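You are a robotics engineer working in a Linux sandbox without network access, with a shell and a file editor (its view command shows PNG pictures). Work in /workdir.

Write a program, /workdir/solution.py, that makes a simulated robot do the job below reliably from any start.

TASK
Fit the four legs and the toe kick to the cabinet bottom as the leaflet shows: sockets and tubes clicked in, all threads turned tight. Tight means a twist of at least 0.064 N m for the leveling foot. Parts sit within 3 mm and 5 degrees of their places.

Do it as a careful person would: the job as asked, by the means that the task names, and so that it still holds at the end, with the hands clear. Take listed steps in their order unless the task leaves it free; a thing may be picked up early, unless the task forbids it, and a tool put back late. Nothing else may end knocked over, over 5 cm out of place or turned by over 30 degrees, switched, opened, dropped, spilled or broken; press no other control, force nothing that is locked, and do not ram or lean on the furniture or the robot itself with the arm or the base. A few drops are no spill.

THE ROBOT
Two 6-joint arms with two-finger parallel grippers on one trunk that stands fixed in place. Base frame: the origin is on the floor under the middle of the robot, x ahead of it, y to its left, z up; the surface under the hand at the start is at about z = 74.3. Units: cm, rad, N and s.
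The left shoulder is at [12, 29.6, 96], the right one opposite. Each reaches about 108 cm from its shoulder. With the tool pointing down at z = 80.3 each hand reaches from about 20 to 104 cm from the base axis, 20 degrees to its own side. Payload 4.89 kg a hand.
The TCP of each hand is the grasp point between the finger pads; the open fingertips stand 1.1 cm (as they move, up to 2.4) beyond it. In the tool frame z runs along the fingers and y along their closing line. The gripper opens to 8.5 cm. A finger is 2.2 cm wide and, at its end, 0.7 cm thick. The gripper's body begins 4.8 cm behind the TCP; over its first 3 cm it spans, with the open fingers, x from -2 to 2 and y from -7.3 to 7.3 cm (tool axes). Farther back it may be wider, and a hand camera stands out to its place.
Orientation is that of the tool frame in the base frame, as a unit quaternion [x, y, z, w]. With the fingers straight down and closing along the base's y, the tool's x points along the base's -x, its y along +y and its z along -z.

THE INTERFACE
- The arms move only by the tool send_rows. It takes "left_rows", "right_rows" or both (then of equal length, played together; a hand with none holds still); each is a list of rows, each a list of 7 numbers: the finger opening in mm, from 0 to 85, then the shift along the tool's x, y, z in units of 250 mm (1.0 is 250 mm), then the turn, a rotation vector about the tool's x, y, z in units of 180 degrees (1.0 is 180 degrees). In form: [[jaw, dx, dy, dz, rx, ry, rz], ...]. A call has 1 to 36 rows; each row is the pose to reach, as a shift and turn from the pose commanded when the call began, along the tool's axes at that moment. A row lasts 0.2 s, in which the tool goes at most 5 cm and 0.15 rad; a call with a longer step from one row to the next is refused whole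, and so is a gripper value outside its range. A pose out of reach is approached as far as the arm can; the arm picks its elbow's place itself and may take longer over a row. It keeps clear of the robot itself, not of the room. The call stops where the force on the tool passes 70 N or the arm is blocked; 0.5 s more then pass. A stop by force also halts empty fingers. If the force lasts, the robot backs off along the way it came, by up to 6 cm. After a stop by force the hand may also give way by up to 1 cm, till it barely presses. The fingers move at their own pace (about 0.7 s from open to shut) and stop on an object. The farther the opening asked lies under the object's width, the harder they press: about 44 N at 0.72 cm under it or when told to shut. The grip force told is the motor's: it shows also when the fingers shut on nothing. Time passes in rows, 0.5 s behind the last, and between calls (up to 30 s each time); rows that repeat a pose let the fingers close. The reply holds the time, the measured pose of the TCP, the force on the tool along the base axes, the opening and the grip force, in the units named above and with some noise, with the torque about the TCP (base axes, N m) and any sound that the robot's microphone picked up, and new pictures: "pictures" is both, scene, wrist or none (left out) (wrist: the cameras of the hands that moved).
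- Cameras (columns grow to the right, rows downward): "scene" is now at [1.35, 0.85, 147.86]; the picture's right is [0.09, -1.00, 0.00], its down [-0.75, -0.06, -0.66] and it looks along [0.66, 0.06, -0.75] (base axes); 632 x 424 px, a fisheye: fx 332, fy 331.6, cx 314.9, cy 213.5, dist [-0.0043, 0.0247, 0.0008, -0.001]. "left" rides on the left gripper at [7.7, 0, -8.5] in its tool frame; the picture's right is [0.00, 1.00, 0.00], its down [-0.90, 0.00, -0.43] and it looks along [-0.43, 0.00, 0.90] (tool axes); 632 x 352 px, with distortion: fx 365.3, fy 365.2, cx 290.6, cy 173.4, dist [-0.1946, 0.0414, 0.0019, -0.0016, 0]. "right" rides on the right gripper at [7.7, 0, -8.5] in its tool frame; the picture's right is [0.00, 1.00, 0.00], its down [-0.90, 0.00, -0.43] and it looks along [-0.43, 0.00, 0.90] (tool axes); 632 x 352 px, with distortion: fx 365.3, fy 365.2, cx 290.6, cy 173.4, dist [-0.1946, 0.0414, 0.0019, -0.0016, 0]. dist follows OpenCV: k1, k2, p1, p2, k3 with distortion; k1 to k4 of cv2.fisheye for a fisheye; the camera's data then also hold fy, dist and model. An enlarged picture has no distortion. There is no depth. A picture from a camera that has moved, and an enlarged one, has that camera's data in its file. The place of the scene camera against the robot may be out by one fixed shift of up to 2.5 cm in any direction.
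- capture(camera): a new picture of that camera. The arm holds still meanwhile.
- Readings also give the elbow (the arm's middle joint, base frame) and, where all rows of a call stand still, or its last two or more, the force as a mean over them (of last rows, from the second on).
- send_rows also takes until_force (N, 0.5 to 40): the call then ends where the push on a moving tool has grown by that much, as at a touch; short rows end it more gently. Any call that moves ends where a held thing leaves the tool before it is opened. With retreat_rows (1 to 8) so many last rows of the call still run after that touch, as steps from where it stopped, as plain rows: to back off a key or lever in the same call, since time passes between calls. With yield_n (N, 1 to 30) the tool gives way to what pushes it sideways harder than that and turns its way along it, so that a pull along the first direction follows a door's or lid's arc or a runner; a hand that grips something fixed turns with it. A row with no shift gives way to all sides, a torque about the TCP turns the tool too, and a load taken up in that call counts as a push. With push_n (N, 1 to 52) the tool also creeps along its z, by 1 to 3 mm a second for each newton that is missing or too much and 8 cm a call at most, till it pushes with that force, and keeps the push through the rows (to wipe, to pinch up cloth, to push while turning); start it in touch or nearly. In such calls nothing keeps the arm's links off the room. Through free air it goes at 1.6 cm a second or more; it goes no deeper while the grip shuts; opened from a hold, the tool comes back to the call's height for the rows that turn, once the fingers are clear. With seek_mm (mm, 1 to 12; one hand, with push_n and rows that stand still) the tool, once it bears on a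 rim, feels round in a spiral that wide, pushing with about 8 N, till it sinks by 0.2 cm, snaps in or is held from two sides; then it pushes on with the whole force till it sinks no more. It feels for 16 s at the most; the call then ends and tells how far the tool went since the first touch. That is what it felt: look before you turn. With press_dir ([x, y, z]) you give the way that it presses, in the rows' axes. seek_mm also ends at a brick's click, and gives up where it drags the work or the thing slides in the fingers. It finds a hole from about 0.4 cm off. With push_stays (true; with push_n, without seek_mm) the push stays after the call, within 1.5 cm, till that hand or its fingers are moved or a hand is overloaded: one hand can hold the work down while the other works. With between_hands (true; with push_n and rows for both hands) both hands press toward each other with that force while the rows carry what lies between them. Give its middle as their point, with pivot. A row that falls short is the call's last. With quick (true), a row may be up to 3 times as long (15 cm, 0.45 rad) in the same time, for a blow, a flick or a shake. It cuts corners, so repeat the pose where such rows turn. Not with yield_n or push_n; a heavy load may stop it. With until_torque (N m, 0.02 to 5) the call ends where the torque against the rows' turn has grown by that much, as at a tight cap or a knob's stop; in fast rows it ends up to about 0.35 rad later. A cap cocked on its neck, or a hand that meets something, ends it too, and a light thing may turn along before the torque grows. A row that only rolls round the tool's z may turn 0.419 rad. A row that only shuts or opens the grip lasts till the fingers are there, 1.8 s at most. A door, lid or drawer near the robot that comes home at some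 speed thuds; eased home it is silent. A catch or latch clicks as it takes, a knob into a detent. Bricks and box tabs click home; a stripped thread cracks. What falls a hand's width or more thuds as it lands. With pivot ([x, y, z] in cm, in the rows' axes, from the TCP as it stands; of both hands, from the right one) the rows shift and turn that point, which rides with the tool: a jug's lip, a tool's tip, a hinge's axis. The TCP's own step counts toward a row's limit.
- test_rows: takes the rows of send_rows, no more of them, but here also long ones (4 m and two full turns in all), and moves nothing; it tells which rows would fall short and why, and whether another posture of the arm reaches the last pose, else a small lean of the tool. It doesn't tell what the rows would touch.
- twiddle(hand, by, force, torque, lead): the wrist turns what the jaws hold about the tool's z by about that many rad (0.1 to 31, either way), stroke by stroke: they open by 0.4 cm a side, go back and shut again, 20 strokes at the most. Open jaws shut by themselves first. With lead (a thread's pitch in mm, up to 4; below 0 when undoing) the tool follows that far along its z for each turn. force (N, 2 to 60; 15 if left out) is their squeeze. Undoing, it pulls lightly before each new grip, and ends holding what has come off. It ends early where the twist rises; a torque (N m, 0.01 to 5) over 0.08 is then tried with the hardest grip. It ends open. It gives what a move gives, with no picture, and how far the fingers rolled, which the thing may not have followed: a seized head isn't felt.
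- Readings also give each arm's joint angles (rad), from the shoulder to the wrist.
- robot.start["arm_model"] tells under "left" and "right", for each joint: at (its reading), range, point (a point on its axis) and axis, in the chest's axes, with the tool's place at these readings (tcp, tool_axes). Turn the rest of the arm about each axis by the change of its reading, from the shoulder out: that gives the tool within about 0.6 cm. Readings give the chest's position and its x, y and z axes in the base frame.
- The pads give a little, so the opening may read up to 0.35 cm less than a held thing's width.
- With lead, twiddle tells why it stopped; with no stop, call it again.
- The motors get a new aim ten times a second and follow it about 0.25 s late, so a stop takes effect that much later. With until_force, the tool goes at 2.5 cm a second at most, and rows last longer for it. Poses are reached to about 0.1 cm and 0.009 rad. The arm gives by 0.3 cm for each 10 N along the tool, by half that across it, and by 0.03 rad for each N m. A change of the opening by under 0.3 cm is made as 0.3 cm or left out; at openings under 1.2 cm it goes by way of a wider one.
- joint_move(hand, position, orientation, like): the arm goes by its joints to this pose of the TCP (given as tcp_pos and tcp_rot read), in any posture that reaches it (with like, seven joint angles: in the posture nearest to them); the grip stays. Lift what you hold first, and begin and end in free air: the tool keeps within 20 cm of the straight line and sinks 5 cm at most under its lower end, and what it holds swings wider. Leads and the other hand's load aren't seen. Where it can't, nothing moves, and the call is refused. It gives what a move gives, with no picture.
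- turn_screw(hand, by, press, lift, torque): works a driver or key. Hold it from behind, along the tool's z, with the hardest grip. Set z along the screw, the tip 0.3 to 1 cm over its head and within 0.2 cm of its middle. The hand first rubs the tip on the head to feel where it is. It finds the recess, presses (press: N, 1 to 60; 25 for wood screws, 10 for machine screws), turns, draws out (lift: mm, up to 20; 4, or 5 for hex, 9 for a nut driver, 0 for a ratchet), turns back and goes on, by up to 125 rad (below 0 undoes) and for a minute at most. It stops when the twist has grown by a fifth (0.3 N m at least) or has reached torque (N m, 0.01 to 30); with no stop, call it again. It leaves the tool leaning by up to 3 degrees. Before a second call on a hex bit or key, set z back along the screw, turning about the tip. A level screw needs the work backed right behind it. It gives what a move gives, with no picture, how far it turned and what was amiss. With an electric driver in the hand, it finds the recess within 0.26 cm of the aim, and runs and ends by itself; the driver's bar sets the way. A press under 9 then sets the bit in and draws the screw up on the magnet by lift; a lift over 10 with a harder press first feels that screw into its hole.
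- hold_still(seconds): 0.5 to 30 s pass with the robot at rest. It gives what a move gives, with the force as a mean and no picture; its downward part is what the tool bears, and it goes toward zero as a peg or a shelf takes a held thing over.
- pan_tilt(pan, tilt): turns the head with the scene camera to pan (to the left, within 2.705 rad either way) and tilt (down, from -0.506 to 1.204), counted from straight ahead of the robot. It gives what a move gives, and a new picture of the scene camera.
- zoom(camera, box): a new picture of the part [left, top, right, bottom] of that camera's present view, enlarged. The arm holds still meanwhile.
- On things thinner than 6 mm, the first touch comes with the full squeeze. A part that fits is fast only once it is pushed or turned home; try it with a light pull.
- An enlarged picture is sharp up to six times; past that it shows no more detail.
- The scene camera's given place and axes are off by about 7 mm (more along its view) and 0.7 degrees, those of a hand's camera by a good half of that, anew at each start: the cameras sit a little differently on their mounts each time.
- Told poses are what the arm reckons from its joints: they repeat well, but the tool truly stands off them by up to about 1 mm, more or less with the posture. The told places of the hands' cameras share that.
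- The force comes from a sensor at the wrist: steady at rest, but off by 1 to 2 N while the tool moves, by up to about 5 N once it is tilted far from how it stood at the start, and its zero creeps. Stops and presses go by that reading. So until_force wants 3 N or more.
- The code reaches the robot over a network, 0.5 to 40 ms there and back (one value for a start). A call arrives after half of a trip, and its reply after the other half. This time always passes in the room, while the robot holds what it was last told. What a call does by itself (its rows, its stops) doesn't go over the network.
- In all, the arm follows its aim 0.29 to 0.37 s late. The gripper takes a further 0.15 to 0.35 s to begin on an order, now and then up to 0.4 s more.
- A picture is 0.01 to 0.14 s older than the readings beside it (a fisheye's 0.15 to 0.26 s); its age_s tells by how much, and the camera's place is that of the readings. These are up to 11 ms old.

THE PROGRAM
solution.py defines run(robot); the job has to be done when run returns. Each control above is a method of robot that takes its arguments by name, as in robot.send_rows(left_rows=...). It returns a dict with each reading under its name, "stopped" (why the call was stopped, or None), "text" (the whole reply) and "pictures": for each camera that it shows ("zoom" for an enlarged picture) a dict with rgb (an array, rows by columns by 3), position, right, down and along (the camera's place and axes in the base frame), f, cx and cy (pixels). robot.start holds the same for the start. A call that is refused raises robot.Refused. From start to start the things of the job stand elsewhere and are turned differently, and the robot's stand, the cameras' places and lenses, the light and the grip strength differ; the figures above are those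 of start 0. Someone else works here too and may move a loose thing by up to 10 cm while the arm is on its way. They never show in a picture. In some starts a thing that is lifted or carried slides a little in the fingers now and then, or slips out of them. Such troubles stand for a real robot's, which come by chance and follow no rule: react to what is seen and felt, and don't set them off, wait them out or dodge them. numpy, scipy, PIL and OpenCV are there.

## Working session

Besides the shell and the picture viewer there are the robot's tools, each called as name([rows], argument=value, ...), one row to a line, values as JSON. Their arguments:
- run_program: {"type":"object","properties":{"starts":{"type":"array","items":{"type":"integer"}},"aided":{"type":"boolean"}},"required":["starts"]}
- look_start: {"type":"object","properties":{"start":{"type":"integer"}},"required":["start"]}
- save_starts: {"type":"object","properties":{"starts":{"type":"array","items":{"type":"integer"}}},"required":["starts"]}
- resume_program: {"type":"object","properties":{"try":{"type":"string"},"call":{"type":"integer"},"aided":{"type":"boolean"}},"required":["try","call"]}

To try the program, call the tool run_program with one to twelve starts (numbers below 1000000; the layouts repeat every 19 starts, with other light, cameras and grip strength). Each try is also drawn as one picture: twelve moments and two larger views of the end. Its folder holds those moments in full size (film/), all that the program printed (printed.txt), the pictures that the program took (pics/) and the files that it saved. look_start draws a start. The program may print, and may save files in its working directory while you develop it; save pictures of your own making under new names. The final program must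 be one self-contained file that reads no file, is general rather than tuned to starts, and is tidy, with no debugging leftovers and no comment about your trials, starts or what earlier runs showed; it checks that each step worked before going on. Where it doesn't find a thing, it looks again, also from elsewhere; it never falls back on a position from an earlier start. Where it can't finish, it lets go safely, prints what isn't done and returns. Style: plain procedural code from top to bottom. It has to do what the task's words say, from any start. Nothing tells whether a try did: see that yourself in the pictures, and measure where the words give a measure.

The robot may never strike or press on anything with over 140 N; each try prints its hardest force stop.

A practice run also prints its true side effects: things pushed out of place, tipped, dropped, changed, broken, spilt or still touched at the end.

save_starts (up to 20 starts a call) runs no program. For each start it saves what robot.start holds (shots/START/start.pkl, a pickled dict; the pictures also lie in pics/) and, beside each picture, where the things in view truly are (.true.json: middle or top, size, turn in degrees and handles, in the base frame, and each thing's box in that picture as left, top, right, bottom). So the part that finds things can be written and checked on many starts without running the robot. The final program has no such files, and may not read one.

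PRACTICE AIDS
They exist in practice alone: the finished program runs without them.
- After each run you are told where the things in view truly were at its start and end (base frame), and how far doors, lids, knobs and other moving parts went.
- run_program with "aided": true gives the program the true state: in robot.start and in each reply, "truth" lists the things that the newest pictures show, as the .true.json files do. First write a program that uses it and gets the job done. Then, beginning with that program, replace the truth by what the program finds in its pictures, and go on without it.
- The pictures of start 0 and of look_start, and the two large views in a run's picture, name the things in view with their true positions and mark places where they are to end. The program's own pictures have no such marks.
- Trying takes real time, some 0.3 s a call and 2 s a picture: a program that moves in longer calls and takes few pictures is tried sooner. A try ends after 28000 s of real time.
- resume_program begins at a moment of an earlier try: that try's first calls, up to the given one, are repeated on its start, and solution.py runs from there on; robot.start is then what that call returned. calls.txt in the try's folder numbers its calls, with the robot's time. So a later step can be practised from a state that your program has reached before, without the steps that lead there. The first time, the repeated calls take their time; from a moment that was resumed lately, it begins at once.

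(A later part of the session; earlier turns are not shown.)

```bash
cd /workdir; ls; ls runs; cat base0.py; nproc; free -g
```

```text
base0.py
cal0.py
cal1.py
e1.py
e2.py
e3.py
e4.py
e5.py
e6.py
e7.py
mont.py
pics
runs
shots
solution.py
start0
tmp
001_start0
003_start0
004_start2
005_start2
006_start2
007_start2
008_start2
009_start10
009_start14
009_start15
009_start3
009_start4
009_start6
009_start7
009_start9
import math, pickle, time
import numpy as np, cv2
from scipy.spatial.transform import Rotation as Rot

S = {}
def pose(p, R):
    T = np.eye(4); T[:3,:3]=R; T[:3,3]=p; return T
def rot(axis, a):
    axis=np.asarray(axis,float)
    return Rot.from_rotvec(axis/np.linalg.norm(axis)*a).as_matrix()
DOWN = np.diag([-1.,1.,-1.])
def tool_rot(yaw=0., tilt=0.):
    # yaw: heading of camera->tcp direction; tilt>0: fingers point outward along heading
    return rot([0,0,1],yaw) @ rot([0,1,0],-tilt) @ DOWN
def tcp(hand):
    r=S['r']; return pose(r[hand+'_tcp_pos'], Rot.from_quat(r[hand+'_tcp_rot']).as_matrix())
def call(name, **kw):
    r=getattr(S['robot'],name)(**kw)
    if 'left_tcp_pos' in r: S['r']=r
    if 'truth' in r and r['truth']: S['truth']=r['truth']
    return r
def begin(robot):
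    S['robot']=robot; S['r']=robot.start; S['jaw']={h:robot.start[h+'_width']*10 for h in ('left','right')}
    S['truth']=robot.start.get('truth')
def row(A,B,jaw):
    D=np.linalg.inv(A)@B
    return [float(jaw)]+[float(v) for v in D[:3,3]/25]+[float(v) for v in Rot.from_matrix(D[:3,:3]).as_rotvec()/math.pi]
def between(A,B,step=4.0,turn=0.13):
    w=Rot.from_matrix(A[:3,:3].T@B[:3,:3]).as_rotvec()
    n=max(1,math.ceil(max(np.linalg.norm(B[:3,3]-A[:3,3])/step,np.linalg.norm(w)/turn)))
    return [pose(A[:3,3]+(B[:3,3]-A[:3,3])*k/n, A[:3,:3]@Rot.from_rotvec(w*k/n).as_matrix()) for k in range(1,n+1)]
def move(hand, *goals, jaw=None, step=4.0, turn=0.13, hold=1, **kw):
    if jaw is not None: S['jaw'][hand]=jaw
    A=tcp(hand); P=[]; last=A
    for g in goals:
        P+=between(last,g,step,turn); last=g
    P+=[last]*hold
    while P:
        part,P=P[:22],P[22:]
        r=call('send_rows',**{hand+'_rows':[row(A,p,S['jaw'][hand]) for p in part]},**kw)
        if r['stopped']:
            print('stopped',r['stopped']); break
        A=part[-1]
    return r
def rel(hand, d, w=(0,0,0), n=1, jaw=None, **kw):
    if jaw is not None: S['jaw'][hand]=jaw
    A=tcp(hand); B=pose(A[:3,3]+np.array(d,float), Rot.from_rotvec(w).as_matrix()@A[:3,:3])
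    wv=np.array(w,float)
    rows=[row(A,pose(A[:3,3]+np.array(d,float)*k/n, Rot.from_rotvec(wv*k/n).as_matrix()@A[:3,:3]),S['jaw'][hand]) for k in range(1,n+1)]
    return call('send_rows',**{hand+'_rows':rows},**kw)
def grip(hand,jaw,n=2):
    S['jaw'][hand]=jaw
    return call('send_rows',**{hand+'_rows':[[jaw,0,0,0,0,0,0]]*n})
def show(hand,tag=''):
    r=S['r']
    extra=[l for l in r['text'].split('\n') if not l.startswith(('left','right','chest','head','time_s'))]
    print(tag,r[hand+'_tcp_pos'],'F',r[hand+'_ft_force'],'T',r[hand+'_torque'],'w',r[hand+'_width'],[e[:200].replace("the commanded pose","")[:S.get("n",80)] for e in extra])
CAM=np.array([7.7,0,-8.5]); LOOK=np.array([-0.432,0,0.902])
def view_pose(point, dist, yaw=0., tilt=0.):
    R=tool_rot(yaw,tilt)
    return pose(np.array(point,float)-R@(CAM+LOOK*dist),R)
def truth(name):
    return [t for t in S['truth'] if t['name']==name]
BASE={'left':np.array([6.,42.,96.]),'right':np.array([6.,-42.,96.])}
SIDE={'left':1,'right':-1}
def joints(hand,T):
    s=SIDE[hand]; z=T[:3,2]; W=T[:3,3]-24.2*z-BASE[hand]
    rho=math.hypot(W[0],W[1])
    if rho<15: return None
    th=math.atan2(W[1],W[0])+s*math.asin(13.4/rho)
    u=np.array([math.cos(th),math.sin(th),0]); a=np.array([-u[1],u[0],0])
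    n=np.cross(z,a); 
    if np.linalg.norm(n)<0.15: return None
    n/=np.linalg.norm(n)
    P=W-10*n; h,v=P@u,P[2]; d=math.hypot(h,v)
    c=(d*d-42.5**2-39.2**2)/(2*42.5*39.2)
    if c>0.995 or c<-0.95: return None
    el=math.acos(c); sh=math.atan2(h,v)-math.atan2(39.2*math.sin(el),42.5+39.2*c)
    roll=math.atan2(np.cross(n,T[:3,0])@z,-n@T[:3,0])
    return np.array([-s*th,sh,0,el,sh+el+math.atan2(n[2],n@u),math.pi/2+s*math.asin(z@a),s*roll])
def tip(w): return 1.07+0.95*(math.sqrt(5.715**2-(w/2-0.49)**2)-4.304)
def near(name,p,hand=None):
    if hand: call('capture',camera=hand)
    return min(truth(name),key=lambda t:np.linalg.norm(np.array(t['centre'][:2])-p[:2]))
def err(h,G):
    E=np.linalg.inv(G)@tcp(h); return E[:3,3].round(3),Rot.from_matrix(E[:3,:3]).as_rotvec().round(4)
def up(G,d):
    G=G.copy(); G[2,3]+=d; return G
def still(hand,n=3,**kw):
    return call('send_rows',**{hand+'_rows':[[S['jaw'][hand],0,0,0,0,0,0]]*n},**kw)
def exact(h,G,n=2):
    move(h,G)
    for i in range(n-1): move(h,G)
def handpic(h): return call('zoom',camera=h,box=[130,170,450,350])

def wrist(hand,q):
    s=SIDE[hand]; return np.array([-s*q[0],q[4]-q[1]-q[3],s*(q[5]-math.pi/2),s*q[6]])
def wrist_rot(w):
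    return rot([0,0,1],w[0])@rot([0,1,0],-w[1])@rot([1,0,0],w[2])@rot([0,0,1],w[3])@DOWN
def travel(hand,G,**kw):
    A=tcp(hand); w0=wrist(hand,joints(hand,A)); w1=wrist(hand,joints(hand,G))
    n=max(1,math.ceil(max(np.abs(w1-w0).sum()/0.13,np.linalg.norm(G[:3,3]-A[:3,3])/4)))
    P=[pose(A[:3,3]+(G[:3,3]-A[:3,3])*k/n,wrist_rot(w0+(w1-w0)*k/n)) for k in range(1,n+1)]
    if any(joints(hand,p) is None for p in P): print('path unreachable')
    return move(hand,*P,step=4.5,turn=0.145,**kw)
def brief(t): return (t['name'],t['centre'],t['yaw'],t['tilt'],t['foot_top_z'])
2
               total        used        free      shared  buff/cache   available
Mem:               3           0           3           0           0           3
Swap:              0           0           0
```

```bash
cd /workdir; cat e7.py; cat cal0.py; cat cal1.py
```

```text
def run(robot):
    begin(robot)
    log=[]
    def keep(tag,r):
        log.append((tag,{k:v for k,v in r.items()},tcp('left'),tcp('right')))
    P=np.array(truth('cabinet bottom panel')[0]['centre'])+[1,0,0.9]
    park={'left':pose([42,42,118],tool_rot(0,0.)),'right':pose([42,-42,118],tool_rot(0,0))}
    move('right',park['right'],step=4.8); move('left',park['left'],step=4.8)
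    r=call('pan_tilt',pan=math.atan2(P[1],P[0]),tilt=0.8); keep('scene',r)
    p=r['pictures']['scene']
    def pix(X):
        q=np.array([p['right'],p['down'],p['along']])@(np.array(X)-p['position']); rr=math.hypot(q[0],q[1]); th=math.atan2(rr,q[2])
        return np.array([p['cx'],p['cy']])+p['f']*th*q[:2]/rr
    for dy,s in ((0,60),(35,100),(-35,100)):
        u=pix(P+[3 if dy else 0,dy,0]); keep('zoom',call('zoom',camera='scene',box=[u[0]-s,u[1]-s,u[0]+s,u[1]+s]))
    T0=list(S['truth'])+[t for l in log for t in l[1]['truth']]
    for h in ('left','right'):
        b=math.atan2(P[1]-BASE[h][1],P[0]-6)
        for yaw,tilt in ((-1.2,0),(0,0.3),(1.2,0)):
            for back in range(0,30,2):
                G=view_pose(P-back*np.array([math.cos(b),math.sin(b),0]),33,b+yaw,tilt)
                q=joints(h,G)
                if q is not None and q[3]>0.3: break
            travel(h,G); keep('cal'+h,call('capture',camera=h)); print(h,back)
        for name in (['leg socket','leg tube'] if h=='left' else ['toe kick clip','leveling foot','toe kick board']):
            L=[t for t in T0 if t['name']==name]
            L.sort(key=lambda t:-t['tilt'])
            c=np.array(L[0]['centre']); b=math.atan2(c[1]-BASE[h][1],c[0]-6)
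            for tilt in np.arange(0,0.9,0.1):
                R=tool_rot(b,tilt); G=pose(c-R[:,2]*15,R); q=joints(h,G)
                if q is not None and q[3]>0.3: break
            G[2,3]=max(G[2,3],91)
            travel(h,G); keep(name,call('capture',camera=h))
        travel(h,park[h])
    pickle.dump(log,open('log.pkl','wb'))
import pickle, numpy as np, cv2
from scipy.optimize import least_squares
from scipy.spatial.transform import Rotation as Rot
np.set_printoptions(precision=3,suppress=True,linewidth=150)
log=pickle.load(open('runs/004_start2/log.pkl','rb'))
def camT(p):
    T=np.eye(4); T[:3,:3]=np.array([p['right'],p['down'],p['along']]).T; T[:3,3]=p['position']; return T
def X(v):
    T=np.eye(4); T[:3,:3]=Rot.from_rotvec(v[3:6]).as_matrix(); T[:3,3]=v[:3]; return T
def proj(p,T,P,k=1):
    Q=(P-T[:3,3])@T[:3,:3]; return Q[:,:2]/Q[:,2:]*p['f']*k+[p['cx'],p['cy']]
def pattern(g):
    xf,xr,yy,pp=g
    return np.array([[x+a*pp/2,y+b*pp/2,0] for x in (xf,xr) for y in (-yy,yy) for a in (-1,1) for b in (-1,1)])
def holes(p):
    g=cv2.GaussianBlur(p['rgb'][:,:,0].astype(np.float32),(0,0),0.7)
    bg=cv2.morphologyEx(g,cv2.MORPH_CLOSE,np.ones((21,21)))
    bg=cv2.GaussianBlur(bg,(0,0),3)
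    r=g/np.maximum(bg,1)
    n,l,st,c=cv2.connectedComponentsWithStats((r<0.72).astype(np.uint8))
    out=[]
    for i in range(1,n):
        if 15<st[i,4]<200 and st[i,4]>0.6*st[i,2]*st[i,3] and bg[int(c[i,1]),int(c[i,0])]>110:
            m=cv2.dilate((l==i).astype(np.uint8),np.ones((3,3)))>0
            w=np.clip((0.9-r)/0.35,0,1)*m
            ys,xs=np.nonzero(m); ww=w[m]
            out.append([(xs*ww).sum()/ww.sum(),(ys*ww).sum()/ww.sum()])
    return np.array(out)
if __name__=='__main__':
  CAL={}
  for hand in ['left','right']:
    V=[(r['pictures']['zoom'],T) for t,h,r,T in log if t=='panel' and h==hand]
    for p,T in V: print((np.linalg.inv(T)@camT(p))[:3].ravel())
    obs=[]
    g0=[-5.2,9.2,9.7,3.2]
    for p,T in V:
        H=holes(p); uv=proj(p,camT(p),pattern(g0)+[61.5,6,76.1])
        d=np.linalg.norm(uv[:,None]-H[None],axis=2); j=d.argmin(1); ok=d.min(1)<14
        obs.append((p,np.nonzero(ok)[0],H[j[ok]])); print(len(H),ok.sum(),d.min(1)[ok].mean())
    for mode in ['free','fixz','focal']:
        def res(v):
            P=pattern([v[6],v[7],v[8],v[9]])@Rot.from_rotvec([0,0,v[12]]).as_matrix().T+[61.5,v[10],v[11] if mode!='fixz' else 76.1]
            return np.concatenate([(proj(p,camT(p)@X(v),P[i],v[13] if mode=='focal' else 1)-h).ravel() for p,i,h in obs])
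        s=least_squares(res,[0]*6+g0+[6,76.1,0,1],loss='soft_l1',f_scale=0.5)
        print(hand,mode,s.x,np.sqrt((res(s.x)**2).mean()))
        if mode=='free':
            CAL[hand]=s.x[:6]
            k=0
            for p,i,h in obs:
                e=res(s.x)[k:k+2*len(i)].reshape(-1,2); k+=2*len(i); print('   ',e.mean(0),e.std(0))
  pickle.dump(CAL,open('tmp/cal2.pkl','wb'))
from cal0 import *
CAL={}
g0=[-5.2,9.2,9.8,3.2]
for hand in ['left','right']:
    V=[(r['pictures']['zoom'],T) for t,h,r,T in log if t=='panel' and h==hand]
    obs=[]
    for p,T in V:
        H=holes(p); uv=proj(p,camT(p),pattern(g0)+[61.5,6,76.1])
        d=np.linalg.norm(uv[:,None]-H[None],axis=2); j=d.argmin(1); ok=d.min(1)<14
        obs.append((p,np.nonzero(ok)[0],H[j[ok]]))
    def res(v):
        P=pattern(g0)@Rot.from_rotvec([0,0,v[9]]).as_matrix().T+v[6:9]
        return np.concatenate([(proj(p,camT(p)@X(v),P[i])-h).ravel() for p,i,h in obs])
    s=least_squares(res,[0]*6+[61.5,6,76.1,0],loss='soft_l1',f_scale=0.5)
    CAL[hand]=s.x[:6]
    if __name__=='__main__': print(hand,s.x,np.sqrt((res(s.x)**2).mean()), np.sqrt(np.diag(np.linalg.inv(s.jac.T@s.jac)))*0.15)
def view(i):
    t,h,r,T=log[i]; p=r['pictures']['zoom']; return p,camT(p)@X(CAL[h])
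def back(i,uv,z):
    p,T=view(i); d=T[:3,:3]@np.array([(uv[0]-p['cx'])/p['f'],(uv[1]-p['cy'])/p['f'],1]); return T[:3,3]+d*(z-T[2,3])/d[2]
def tri(*obs):
    A=np.zeros((3,3)); b=np.zeros(3)
    for i,uv in obs:
        p,T=view(i); d=T[:3,:3]@np.array([(uv[0]-p['cx'])/p['f'],(uv[1]-p['cy'])/p['f'],1]); d/=np.linalg.norm(d)
        M=np.eye(3)-np.outer(d,d); A+=M; b+=M@T[:3,3]
    return np.linalg.solve(A,b)
def circ(r,z,n=90): 
    a=np.linspace(0,2*np.pi,n); return np.c_[r*np.cos(a),r*np.sin(a),np.full(n,z)]
def overlay(i,curves,Tp,k=2):
    p,T=view(i); im=cv2.resize((255*(p['rgb'][:,:,::-1]/255.)**0.6).astype(np.uint8),None,fx=k,fy=k,interpolation=cv2.INTER_CUBIC)
    for c in curves:
        uv=(proj(p,T,np.array(c)@Tp[:3,:3].T+Tp[:3,3])+0.5)*k-0.5
        cv2.polylines(im,[np.round(uv*16).astype(np.int32)],False,(0,255,0),1,cv2.LINE_AA,4)
    return im
if __name__=='__main__':
    for i,l in enumerate(log): print(i,l[0],l[1],l[2]['pictures']['zoom']['f'])
```

```bash
cd /workdir; for i in 2 3 4 5 6; do echo "#### e$i"; cat e$i.py; done; ls shots/0 shots/0/pics; cat shots/0/pics/000_scene.true.json | head -c 2500
```

```text
#### e2
def run(robot):
    begin(robot)
    log=[]
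    def z(h,box):
        r=call('zoom',camera=h,box=box); log.append((tag[0],h,{k:v for k,v in r.items() if k not in('truth',)},tcp(h)))
    tag=['']
    def look(h,p,d,yaw,tilt,s=80,name=''):
        tag[0]=name
        G=view_pose(p,d,yaw,tilt); 
        q=joints(h,G)
        if q is None: print('unreachable',name,yaw,tilt); return
        A=tcp(h); A[2,3]=max(A[2,3],98); B=G.copy(); B[2,3]=max(B[2,3],98)
        # go via mid yaw
        M=pose((A[:3,3]+B[:3,3])/2+[-5,0,0],tool_rot((S.get('yaw'+h,0)+yaw)/2,0.1)); S['yaw'+h]=yaw
        move(h,A,M,B,G)
        E=np.linalg.inv(G)@tcp(h); print(name,'err',E[:3,3].round(2),Rot.from_matrix(E[:3,:3]).as_rotvec().round(4), (q-S['r'][h+'_joint angles']).round(3))
        z(h,[290-s*1.8,173-s,290+s*1.8,173+s])
    P=[62.5,6,76.1]
    move('right',pose([50,-45,105],tool_rot()))
    call('pan_tilt',pan=0.5,tilt=0.75); 
    for yaw,tilt in [(0,-0.447),(0,0),(1.2,-0.3),(-1.2,-0.2),(-2.4,-0.3),(-0.6,0.3),(0.6,0.2)]:
        look('left',P,36,yaw,tilt,140,'panel')
    for p,nm in [([47.9,28.3,75.8],'socket'),([45.4,38.7,75.7],'tube')]:
        for yaw,tilt in [(0,-0.447),(0,0.5),(1.5,0.3),(-1.5,0.7)]:
            look('left',p,22,yaw,tilt,70 if nm=='socket' else 90,nm)
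    move('left',pose([50,50,105],tool_rot()))
    for yaw,tilt in [(0,-0.447),(0,0),(-1.2,-0.3),(1.2,-0.2),(2.4,-0.3),(0.6,0.3),(-0.6,0.2)]:
        look('right',P,36,yaw,tilt,140,'panel')
    for p,nm in [([42.3,-31,75.2],'clip'),([43,-20.2,75.7],'foot')]:
        for yaw,tilt in [(0,-0.447),(0,0.6),(0.9,0.6),(-0.66,0.6)]:
            look('right',p,22,yaw,tilt,70,nm)
    look('right',[72,-16.5,80],26,2.6,0.1,90,'board')
    look('right',[72,-16.5,80],28,2.0,0.2,90,'board')
    look('right',[72,-26.5,80],32,2.7,0.0,140,'board')
    look('right',[72,-16.5,84],22,2.7,-0.3,50,'board')
    pickle.dump(log,open('log.pkl','wb'))
    call('pan_tilt',pan=-0.2,tilt=0.7); 
    move('right',pose([55,-15,110],tool_rot(1.57,0)))
    call('zoom',camera='scene',box=[215,100,415,300])
    move('right',pose([55,-15,110],tool_rot(0,0)))
    call('zoom',camera='scene',box=[215,100,415,300])
#### e3
def run(robot):
    begin(robot)
    move('right',pose([50,-45,105],tool_rot()))
    h='left'
    G=pose([61.5,6,82],tool_rot())
    move(h,up(G,15),G,jaw=0); print(err(h,G))
    for i in range(2): still(h); print('still',err(h,G))
    for i in range(3): move(h,G); print('again',err(h,G))
    rel(h,[0,0,-5],n=20,until_force=4); show(h,'touch closed')
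    still(h); show(h,'still')
    rel(h,[0,0,2],n=2); grip(h,40,4); 
    rel(h,[0,0,-5],n=20,until_force=4); show(h,'touch 40')
    rel(h,[0,0,2],n=2); grip(h,85,4); 
    rel(h,[0,0,-5],n=20,until_force=4); show(h,'touch 85')
    rel(h,[0,0,12],n=3)
    for p,goal,off in [([60.9,27.9],[70.7,-3.8],[0,0]),([69.7,34.8],[70.7,15.8],[0.15,0]),([47.9,28.3],[56.3,-3.8],[0.2,0.2]),([53.9,51.4],[56.3,15.8],[0,0])]:
        move(h,pose([p[0]-3,p[1],90],tool_rot()),jaw=60)
        t=near('leg socket',p,h); print(t)
        yaw=(math.radians(t['yaw'])+math.pi/4)%(math.pi/2)-math.pi/4
        G=pose([*t['centre'][:2],78.1],tool_rot(yaw))
        move(h,up(G,5)); exact(h,G); print(err(h,G)); grip(h,0); show(h,'gripped')
        move(h,up(G,8)); show(h,'lifted'); handpic(h)
        G=pose([goal[0]+off[0],goal[1]+off[1],80.6],tool_rot(0.002))
        move(h,up(G,8)); call('capture',camera=h); print(near('leg socket',goal), tcp(h)[:3,3])
        exact(h,G); show(h,'above')
        rel(h,[0,0,-2],n=12,until_force=4); show(h,'touch')
        if off[0]>0:
            still(h,3,push_n=10,seek_mm=4); show(h,'seek')
        for f in (10,20,30,40,50):
            r=still(h,5,push_n=f); show(h,f'push {f}')
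            if 'click' in r['text']: break
        still(h); show(h,'after')
        grip(h,60); rel(h,[0,0,10],n=3); print(near('leg socket',goal,h))
#### e4
def run(robot):
    begin(robot)
    h='left'
    for p,goal,head,off,al in [([68.8,47.8],[70.7,-3.8],-0.6,[0,0],0.9),([45.4,38.7],[56.3,-3.8],-1.3,[0.15,0.15],0.9),([79.7,45.3],[70.7,15.8],-0.3,[0.1,0],0.9),([78.8,34.5],[56.3,15.8],-1.0,[0,0],0.9)]:
        travel(h,up(tcp(h),96-tcp(h)[2,3]))
        travel(h,pose([p[0]-3,p[1],96],tool_rot()),jaw=60)
        t=near('leg tube',p,h); print(brief(t))
        d=math.radians(t['yaw']); s=np.array([math.cos(d),math.sin(d),0])
        R=tool_rot(d+math.pi,-(math.pi/2-al))
        c=np.array(t['centre'])-s*1.5   # grip point on the axis
        G=pose(c-R[:,2]*1.15,R); print('q',joints(h,G))
        if joints(h,G) is None or abs(joints(h,G)[6])>3.0: print('skip'); continue
        H=np.linalg.inv(G)@np.r_[np.array(t['centre'])+s*4.3,1]
        travel(h,up(G,15)); move(h,up(G,4)); move(h,G,step=1,until_force=8); show(h,'down'); grip(h,0); show(h,'gripped')
        move(h,up(G,15)); call('capture',camera=h); print(brief(near('leg tube',p)),tcp(h)[:3,3])
        R=tool_rot(head,al)
        G=pose(np.array([goal[0]+off[0],goal[1]+off[1],79.2])-R@H[:3],R); print('q',joints(h,G))
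        travel(h,up(G,12)); move(h,up(G,2));  call('capture',camera=h); print(brief(near('leg tube',goal)))
        call('zoom',camera='scene',box=[330,130,520,320])
        exact(h,G); show(h,'above')
        dn=[float(v) for v in R.T@[0,0,-1]]
        rel(h,[0,0,-3],n=15,until_force=5); show(h,'touch')
        if off[0]>0:
            still(h,3,push_n=10,seek_mm=4,press_dir=dn); show(h,'seek')
        for f in (10,20,30,40,50):
            r=still(h,5,push_n=f,press_dir=dn); show(h,f'push {f}')
            if 'heard' in r['text']: break
        rel(h,[0,0,0.3]); show(h,'eased')
        grip(h,60); rel(h,-R[:,2]*6,n=3); rel(h,[0,0,3]); print(brief(near('leg tube',goal,h)))
#### e5
def run(robot):
    begin(robot)
    h='left'
    G=pose([78.8,34.5,76.55],tool_rot(0)); travel(h,up(G,6)); move(h,G); grip(h,0); move(h,up(G,5))
    G=pose([66,40,76.6],tool_rot(-1.57)); travel(h,up(G,5)); move(h,G); grip(h,60); move(h,up(G,14))
    p=[66,40]; goal=[56.3,15.8]; al=0.9
    t=near('leg tube',p,h); print(brief(t))
    d=-1.57; s=np.array([math.cos(d),math.sin(d),0])
    R=tool_rot(d+math.pi,-(math.pi/2-al))
    c=np.array(t['centre'])-s*1.5
    G=pose(c-R[:,2]*1.15,R)
    H=np.linalg.inv(G)@np.r_[np.array(t['centre'])+s*4.3,1]
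    travel(h,up(G,10)); move(h,G); grip(h,0); move(h,up(G,15))
    R=tool_rot(-1.0,al)
    G=pose(np.array([goal[0],goal[1],79.2])-R@H[:3],R)
    travel(h,up(G,12)); move(h,G)
    dn=[float(v) for v in R.T@[0,0,-1]]
    still(h,3,push_n=42,seek_mm=4,press_dir=dn); show(h,'seek')
    rel(h,[0,0,0.3]); grip(h,60); rel(h,-R[:,2]*6,n=3); rel(h,[0,0,8],n=2)
    travel(h,pose([45,50,100],tool_rot()))
    h='right'
    for p,goal,off in [([42.3,-31],[56.35,-3.8],0),([63.4,-44.8],[56.3,15.8],0.15)]:
        travel(h,pose([p[0]-3,p[1],92],tool_rot()),jaw=65)
        t=near('toe kick clip',p,h); print(brief(t))
        d=math.radians(t['yaw']-90); c=np.array(t['centre'])-0.8*np.array([math.cos(d),math.sin(d),0])
        G=pose([c[0],c[1],76.5],tool_rot(d+math.pi))
        travel(h,up(G,8)); move(h,G); grip(h,0); show(h,'gripped'); move(h,up(G,17)); call('capture',camera=h)
        G=pose([goal[0]+off,goal[1],88.5],tool_rot())
        travel(h,up(G,5)); call('capture',camera=h); print(brief(near('toe kick clip',goal)),tcp(h)[:3,3])
        exact(h,G); show(h,'above')
        rel(h,[0,0,-3],n=6,until_force=4); show(h,'touch')
        if S['r']['stopped']: still(h,3,push_n=10,seek_mm=4); show(h,'seek')
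        rel(h,[0,0,-8],n=16,until_force=8); show(h,'down'); call('capture',camera=h); print(brief(near('toe kick clip',goal)))
        if off==0: still(h,5,push_n=15); show(h,'push')
        rel(h,[0,0,0],w=[0,0,0.1],n=2); show(h,'turn'); rel(h,[0,0,0],w=[0,0,-0.1],n=2)
        grip(h,65); rel(h,[0,0,14],n=4); print(brief(near('toe kick clip',goal,h)))
    for p,goal,off in [([43,-20.2],[56.35,-3.8],0)]:
        travel(h,pose([p[0]-3,p[1],92],tool_rot()),jaw=70)
        t=near('leveling foot',p,h); print(brief(t))
        G=pose([*t['centre'][:2],78.2],tool_rot(0))
        travel(h,up(G,8)); move(h,G); grip(h,0); show(h,'gripped'); move(h,up(G,17)); call('capture',camera=h)
        G=pose([goal[0]+off,goal[1],90.2],tool_rot())
        travel(h,up(G,5)); call('capture',camera=h); print(brief(near('leveling foot',goal)),tcp(h)[:3,3])
        exact(h,G); show(h,'above')
        rel(h,[0,0,-3],n=12,until_force=4); show(h,'touch')
        for i in range(4):
            rows=[[0,0,0,0,0,0,0.25*k/math.pi] for k in range(1,7)]
            call('send_rows',right_rows=rows,push_n=5,until_torque=0.15); show(h,'turn'); print(S['r']['right_joint angles'][6])
            if S['r']['stopped']: break
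            grip(h,62); call('send_rows',right_rows=[[62,0,0,0,0,0,-0.375*k/math.pi] for k in range(1,5)]); grip(h,0)
            print(brief(near('leveling foot',goal,h)))
#### e6
def run(robot):
    begin(robot)
    h='right'; S['jaw'][h]=0; S['n']=300
    goal=[56.3,-3.7]
    def tw(**kw):
        t0=S['r']['time_s']; call('twiddle',hand=h,**kw); show(h,f'twiddle {kw} dt {S["r"]["time_s"]-t0:.0f} q {S["r"]["right_joint angles"][6]}'); S['jaw'][h]=S['r'][h+'_width']*10
        print('   ',brief(near('leveling foot',goal,h)))
    tw(by=25,torque=0.075,lead=4)
    tw(by=3,torque=0.1,lead=4)
    tw(by=3,torque=0.13,lead=4)
    grip(h,70); rel(h,[0,0,6],n=2); S['n']=60
    # press tube 4
    G=pose([56.2,16,88.5],tool_rot()); travel(h,up(G,5),jaw=16); move(h,G)
    for f in (15,25,35,45):
        r=still(h,4,push_n=f); show(h,f'press {f}')
        if 'heard' in r['text']: break
    move(h,up(G,1),jaw=65)
    # clip tests
    G=pose([56.2,16,81.2],tool_rot()); move(h,G); grip(h,0); show(h,'clip gripped')
    def turn(tag):
        rel(h,[0,0,0],w=[0,0,0.1],n=2); show(h,tag+' turn'); print('   ',brief(near('toe kick clip',[55,16],h))); rel(h,[0,0,0],w=[0,0,-0.1],n=2)
    turn('free')
    for f in (5,15,30):
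        still(h,4,push_n=f); show(h,f'push {f}'); move(h,tcp(h)); rel(h,[0,0,f*0.03]); show(h,'eased'); turn(f'after {f}')
        rel(h,[0,0,0.4],n=2); show(h,'pull'); rel(h,[0,0,-0.4],n=2)
    grip(h,65); rel(h,[0,0,14],n=4)
    S['n']=300
    for p,goal,tilt in [([45.7,-44.3],[70.7,-3.6],0),([65.7,-26],[70.6,16],0.07)]:
        travel(h,pose([p[0]-3,p[1],95],tool_rot()),jaw=70)
        t=near('leveling foot',p,h)
        G=pose([*t['centre'][:2],77.6],tool_rot(0 if not tilt else 0.0))
        travel(h,up(G,15)); move(h,G); grip(h,0); move(h,up(G,17))
        G=pose([goal[0],goal[1],89.4],tool_rot())
        travel(h,up(G,5)); move(h,G)
        still(h,3,push_n=6,seek_mm=3); show(h,'seek')
        if tilt:
            call('send_rows',right_rows=[[0,0,0,0,0,0,0.3*k/math.pi] for k in range(1,5)],push_n=4); show(h,'started')
            grip(h,62); z=tcp(h)[2,3]; R=tool_rot(0.6,tilt); move(h,pose(np.array([goal[0],goal[1],z-0.8])-R[:,2]*0.8,R))
        tw(by=25,torque=0.1,lead=4)
        tw(by=25,torque=0.1,lead=4)
        if not tilt:
            grip(h,0); 
            for k in range(8):
                call('send_rows',right_rows=[[0,0,0,0,0,0,0.05/math.pi]]*3); show(h,'own')
                if 'heard' in S['r']['text']: break
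        grip(h,70); rel(h,[0,0,6],n=2)
    S['n']=60
    G=pose([70.9,-26.5,84],tool_rot(1.5708)); travel(h,up(G,12),jaw=40); move(h,G); grip(h,0); show(h,'board'); 
    move(h,up(G,6),step=1); show(h,'lifted'); call('capture',camera=h); print(brief(near('toe kick board',[70,-26])))
    move(h,up(G,9)); move(h,pose([51.6,-26.5,93],G[:3,:3])); 
    G=pose([56.25-4.63,6.15,85.6],tool_rot(1.5708+0.005))
    move(h,up(G,7)); exact(h,up(G,3.5)); call('capture',camera=h); print(brief(near('toe kick board',[70,-26])),tcp(h)[:3,3]); call('zoom',camera='scene',box=[290,130,480,320])
    rel(h,[0,0,-4],n=10,until_force=5); show(h,'down')
    for f in (10,20): still(h,4,push_n=f); show(h,f'push {f}')
    call('capture',camera=h); print(brief(near('toe kick board',[70,-26])))
    rel(h,[0,0,0.6]); rel(h,[0,0,0.3],n=2); show(h,'pull'); rel(h,[0,0,-0.4],n=2)
    grip(h,40); rel(h,[0,0,12],n=3); call('zoom',camera='scene',box=[290,130,480,320])
shots/0:
pics
start.pkl

shots/0/pics:
000_left.json
000_left.png
000_left.true.json
000_right.json
000_right.png
000_right.true.json
000_scene.json
000_scene.png
000_scene.true.json
{"time_s": 0.0, "things": [{"name": "toe kick clip", "centre": [56.7, -41.0, 75.2], "size": [4.3, 5.9, 2.3], "yaw": 98.0, "tilt": 0, "foot_top_z": [74.0, 76.3], "box": [474, 236, 491, 258]}, {"name": "toe kick clip", "centre": [93.8, -28.0, 75.2], "size": [4.3, 5.9, 2.3], "yaw": -83.0, "tilt": 0, "foot_top_z": [74.0, 76.3], "box": [414, 154, 428, 161]}, {"name": "toe kick board", "centre": [81.4, -31.5, 79.5], "size": [28.0, 2.2, 10.0], "yaw": -90.0, "tilt": 0, "foot_top_z": [74.5, 84.5], "box": [396, 160, 486, 192]}, {"name": "leg socket", "centre": [53.0, 26.5, 75.8], "size": [5.4, 5.4, 3.5], "yaw": 173.0, "tilt": 0, "foot_top_z": [74.0, 77.5], "box": [231, 237, 255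, 257]}, {"name": "leg tube", "centre": [87.4, 52.4, 75.7], "size": [3.4, 3.4, 8.6], "yaw": 60.0, "tilt": 90, "foot_top_z": [74.0, 77.4], "box": [185, 154, 206, 172]}, {"name": "leveling foot", "centre": [52.0, -19.3, 75.7], "size": [5.1, 5.1, 3.5], "yaw": -60.0, "tilt": 0, "foot_top_z": [74.0, 77.5], "box": [404, 246, 425, 265]}, {"name": "leg socket", "centre": [63.6, 42.7, 75.8], "size": [5.4, 5.4, 3.5], "yaw": 107.0, "tilt": 0, "foot_top_z": [74.0, 77.5], "box": [191, 205, 209, 224]}, {"name": "leg tube", "centre": [62.2, 25.8, 75.7], "size": [3.4, 3.4, 8.6], "yaw": 54.0, "tilt": 90, "foot_top_z": [74.0, 77.4], "box": [239, 209, 266, 233]}, {"name": "leveling foot", "centre": [68.9, -47.4, 75.7], "size": [5.1, 5.1, 3.5], "yaw": -60.0, "tilt": 0, "foot_top_z": [74.0, 77.5], "box": [484, 205, 501, 220]}, {"name": "leg socket", "centre": [72.1, 27.9, 75.8], "size": [5.4, 5.4, 3.5], "yaw": -110.0, "tilt": 0, "foot_top_z": [74.0, 77.5], "box": [241, 187, 264, 205]}, {"name": "leg tube", "centre": [84.8, 29.0, 75.7], "size": [3.4, 3.4, 8.6], "yaw": 165.0, "tilt": 90, "foot_top_z": [74.0, 77.4], "box": [246, 157, 267, 180]}, {"name": "leveling foot", "centre": [67.6, -22.4, 76.7], "size": [5.1, 5.1, 3.5], "yaw": -90.0, "tilt": 0, "foot_top_z": [75.0, 78.5], "box": [410, 202, 428, 218]}, {"name": "leg socket", "centre": [74.6, 42.2, 75.8], "size": [5.4, 5.4, 3.5], "yaw": -69.0, "tilt": 0, "foot_top_z": [74.0, 77.5], "box": [202, 180, 220, 196]}, {"name": "leg tube", "centre": [89.1, 38.1, 75.7], "size": [3.4, 3.4, 8.6], "yaw": 80.0, "tilt": 90, "foot_top_z": [74.0, 77.4], "box": [222, 154, 247, 166]}, {"name": "leveling foot", "centre": [72.9, -31.9, 75.7], "size": [5.1, 5.1, 3.5], "yaw": -35.0, "tilt": 49, "foot_top_z": [72.3, 79.1], "box": [437, 195, 453, 207]}, {"name": "cabinet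 bottom panel", 
```

View /workdir/start0/pics/000_scene.png

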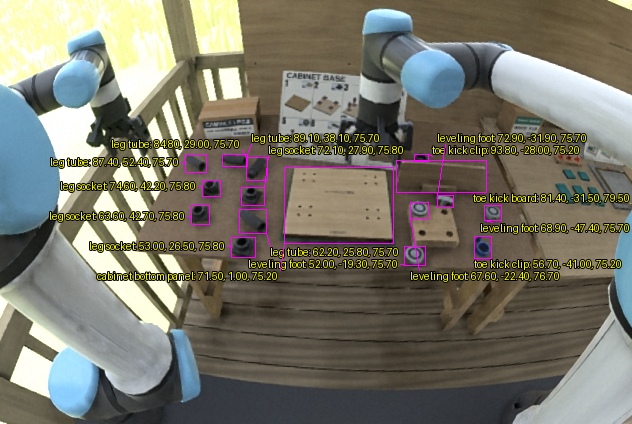

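```bash
cd /workdir; sed -i "s/S\['jaw'\]={h:robot.start\[h+'_width'\]\*10 for h in ('left','right')}/S['jaw']={h:85 for h in ('left','right')}/" base0.py; grep -n "S\['jaw'\]={" base0.py; cat base0.py e7.py > solution.py
```

```text
23:    S['robot']=robot; S['r']=robot.start; S['jaw']={h:85 for h in ('left','right')}
```

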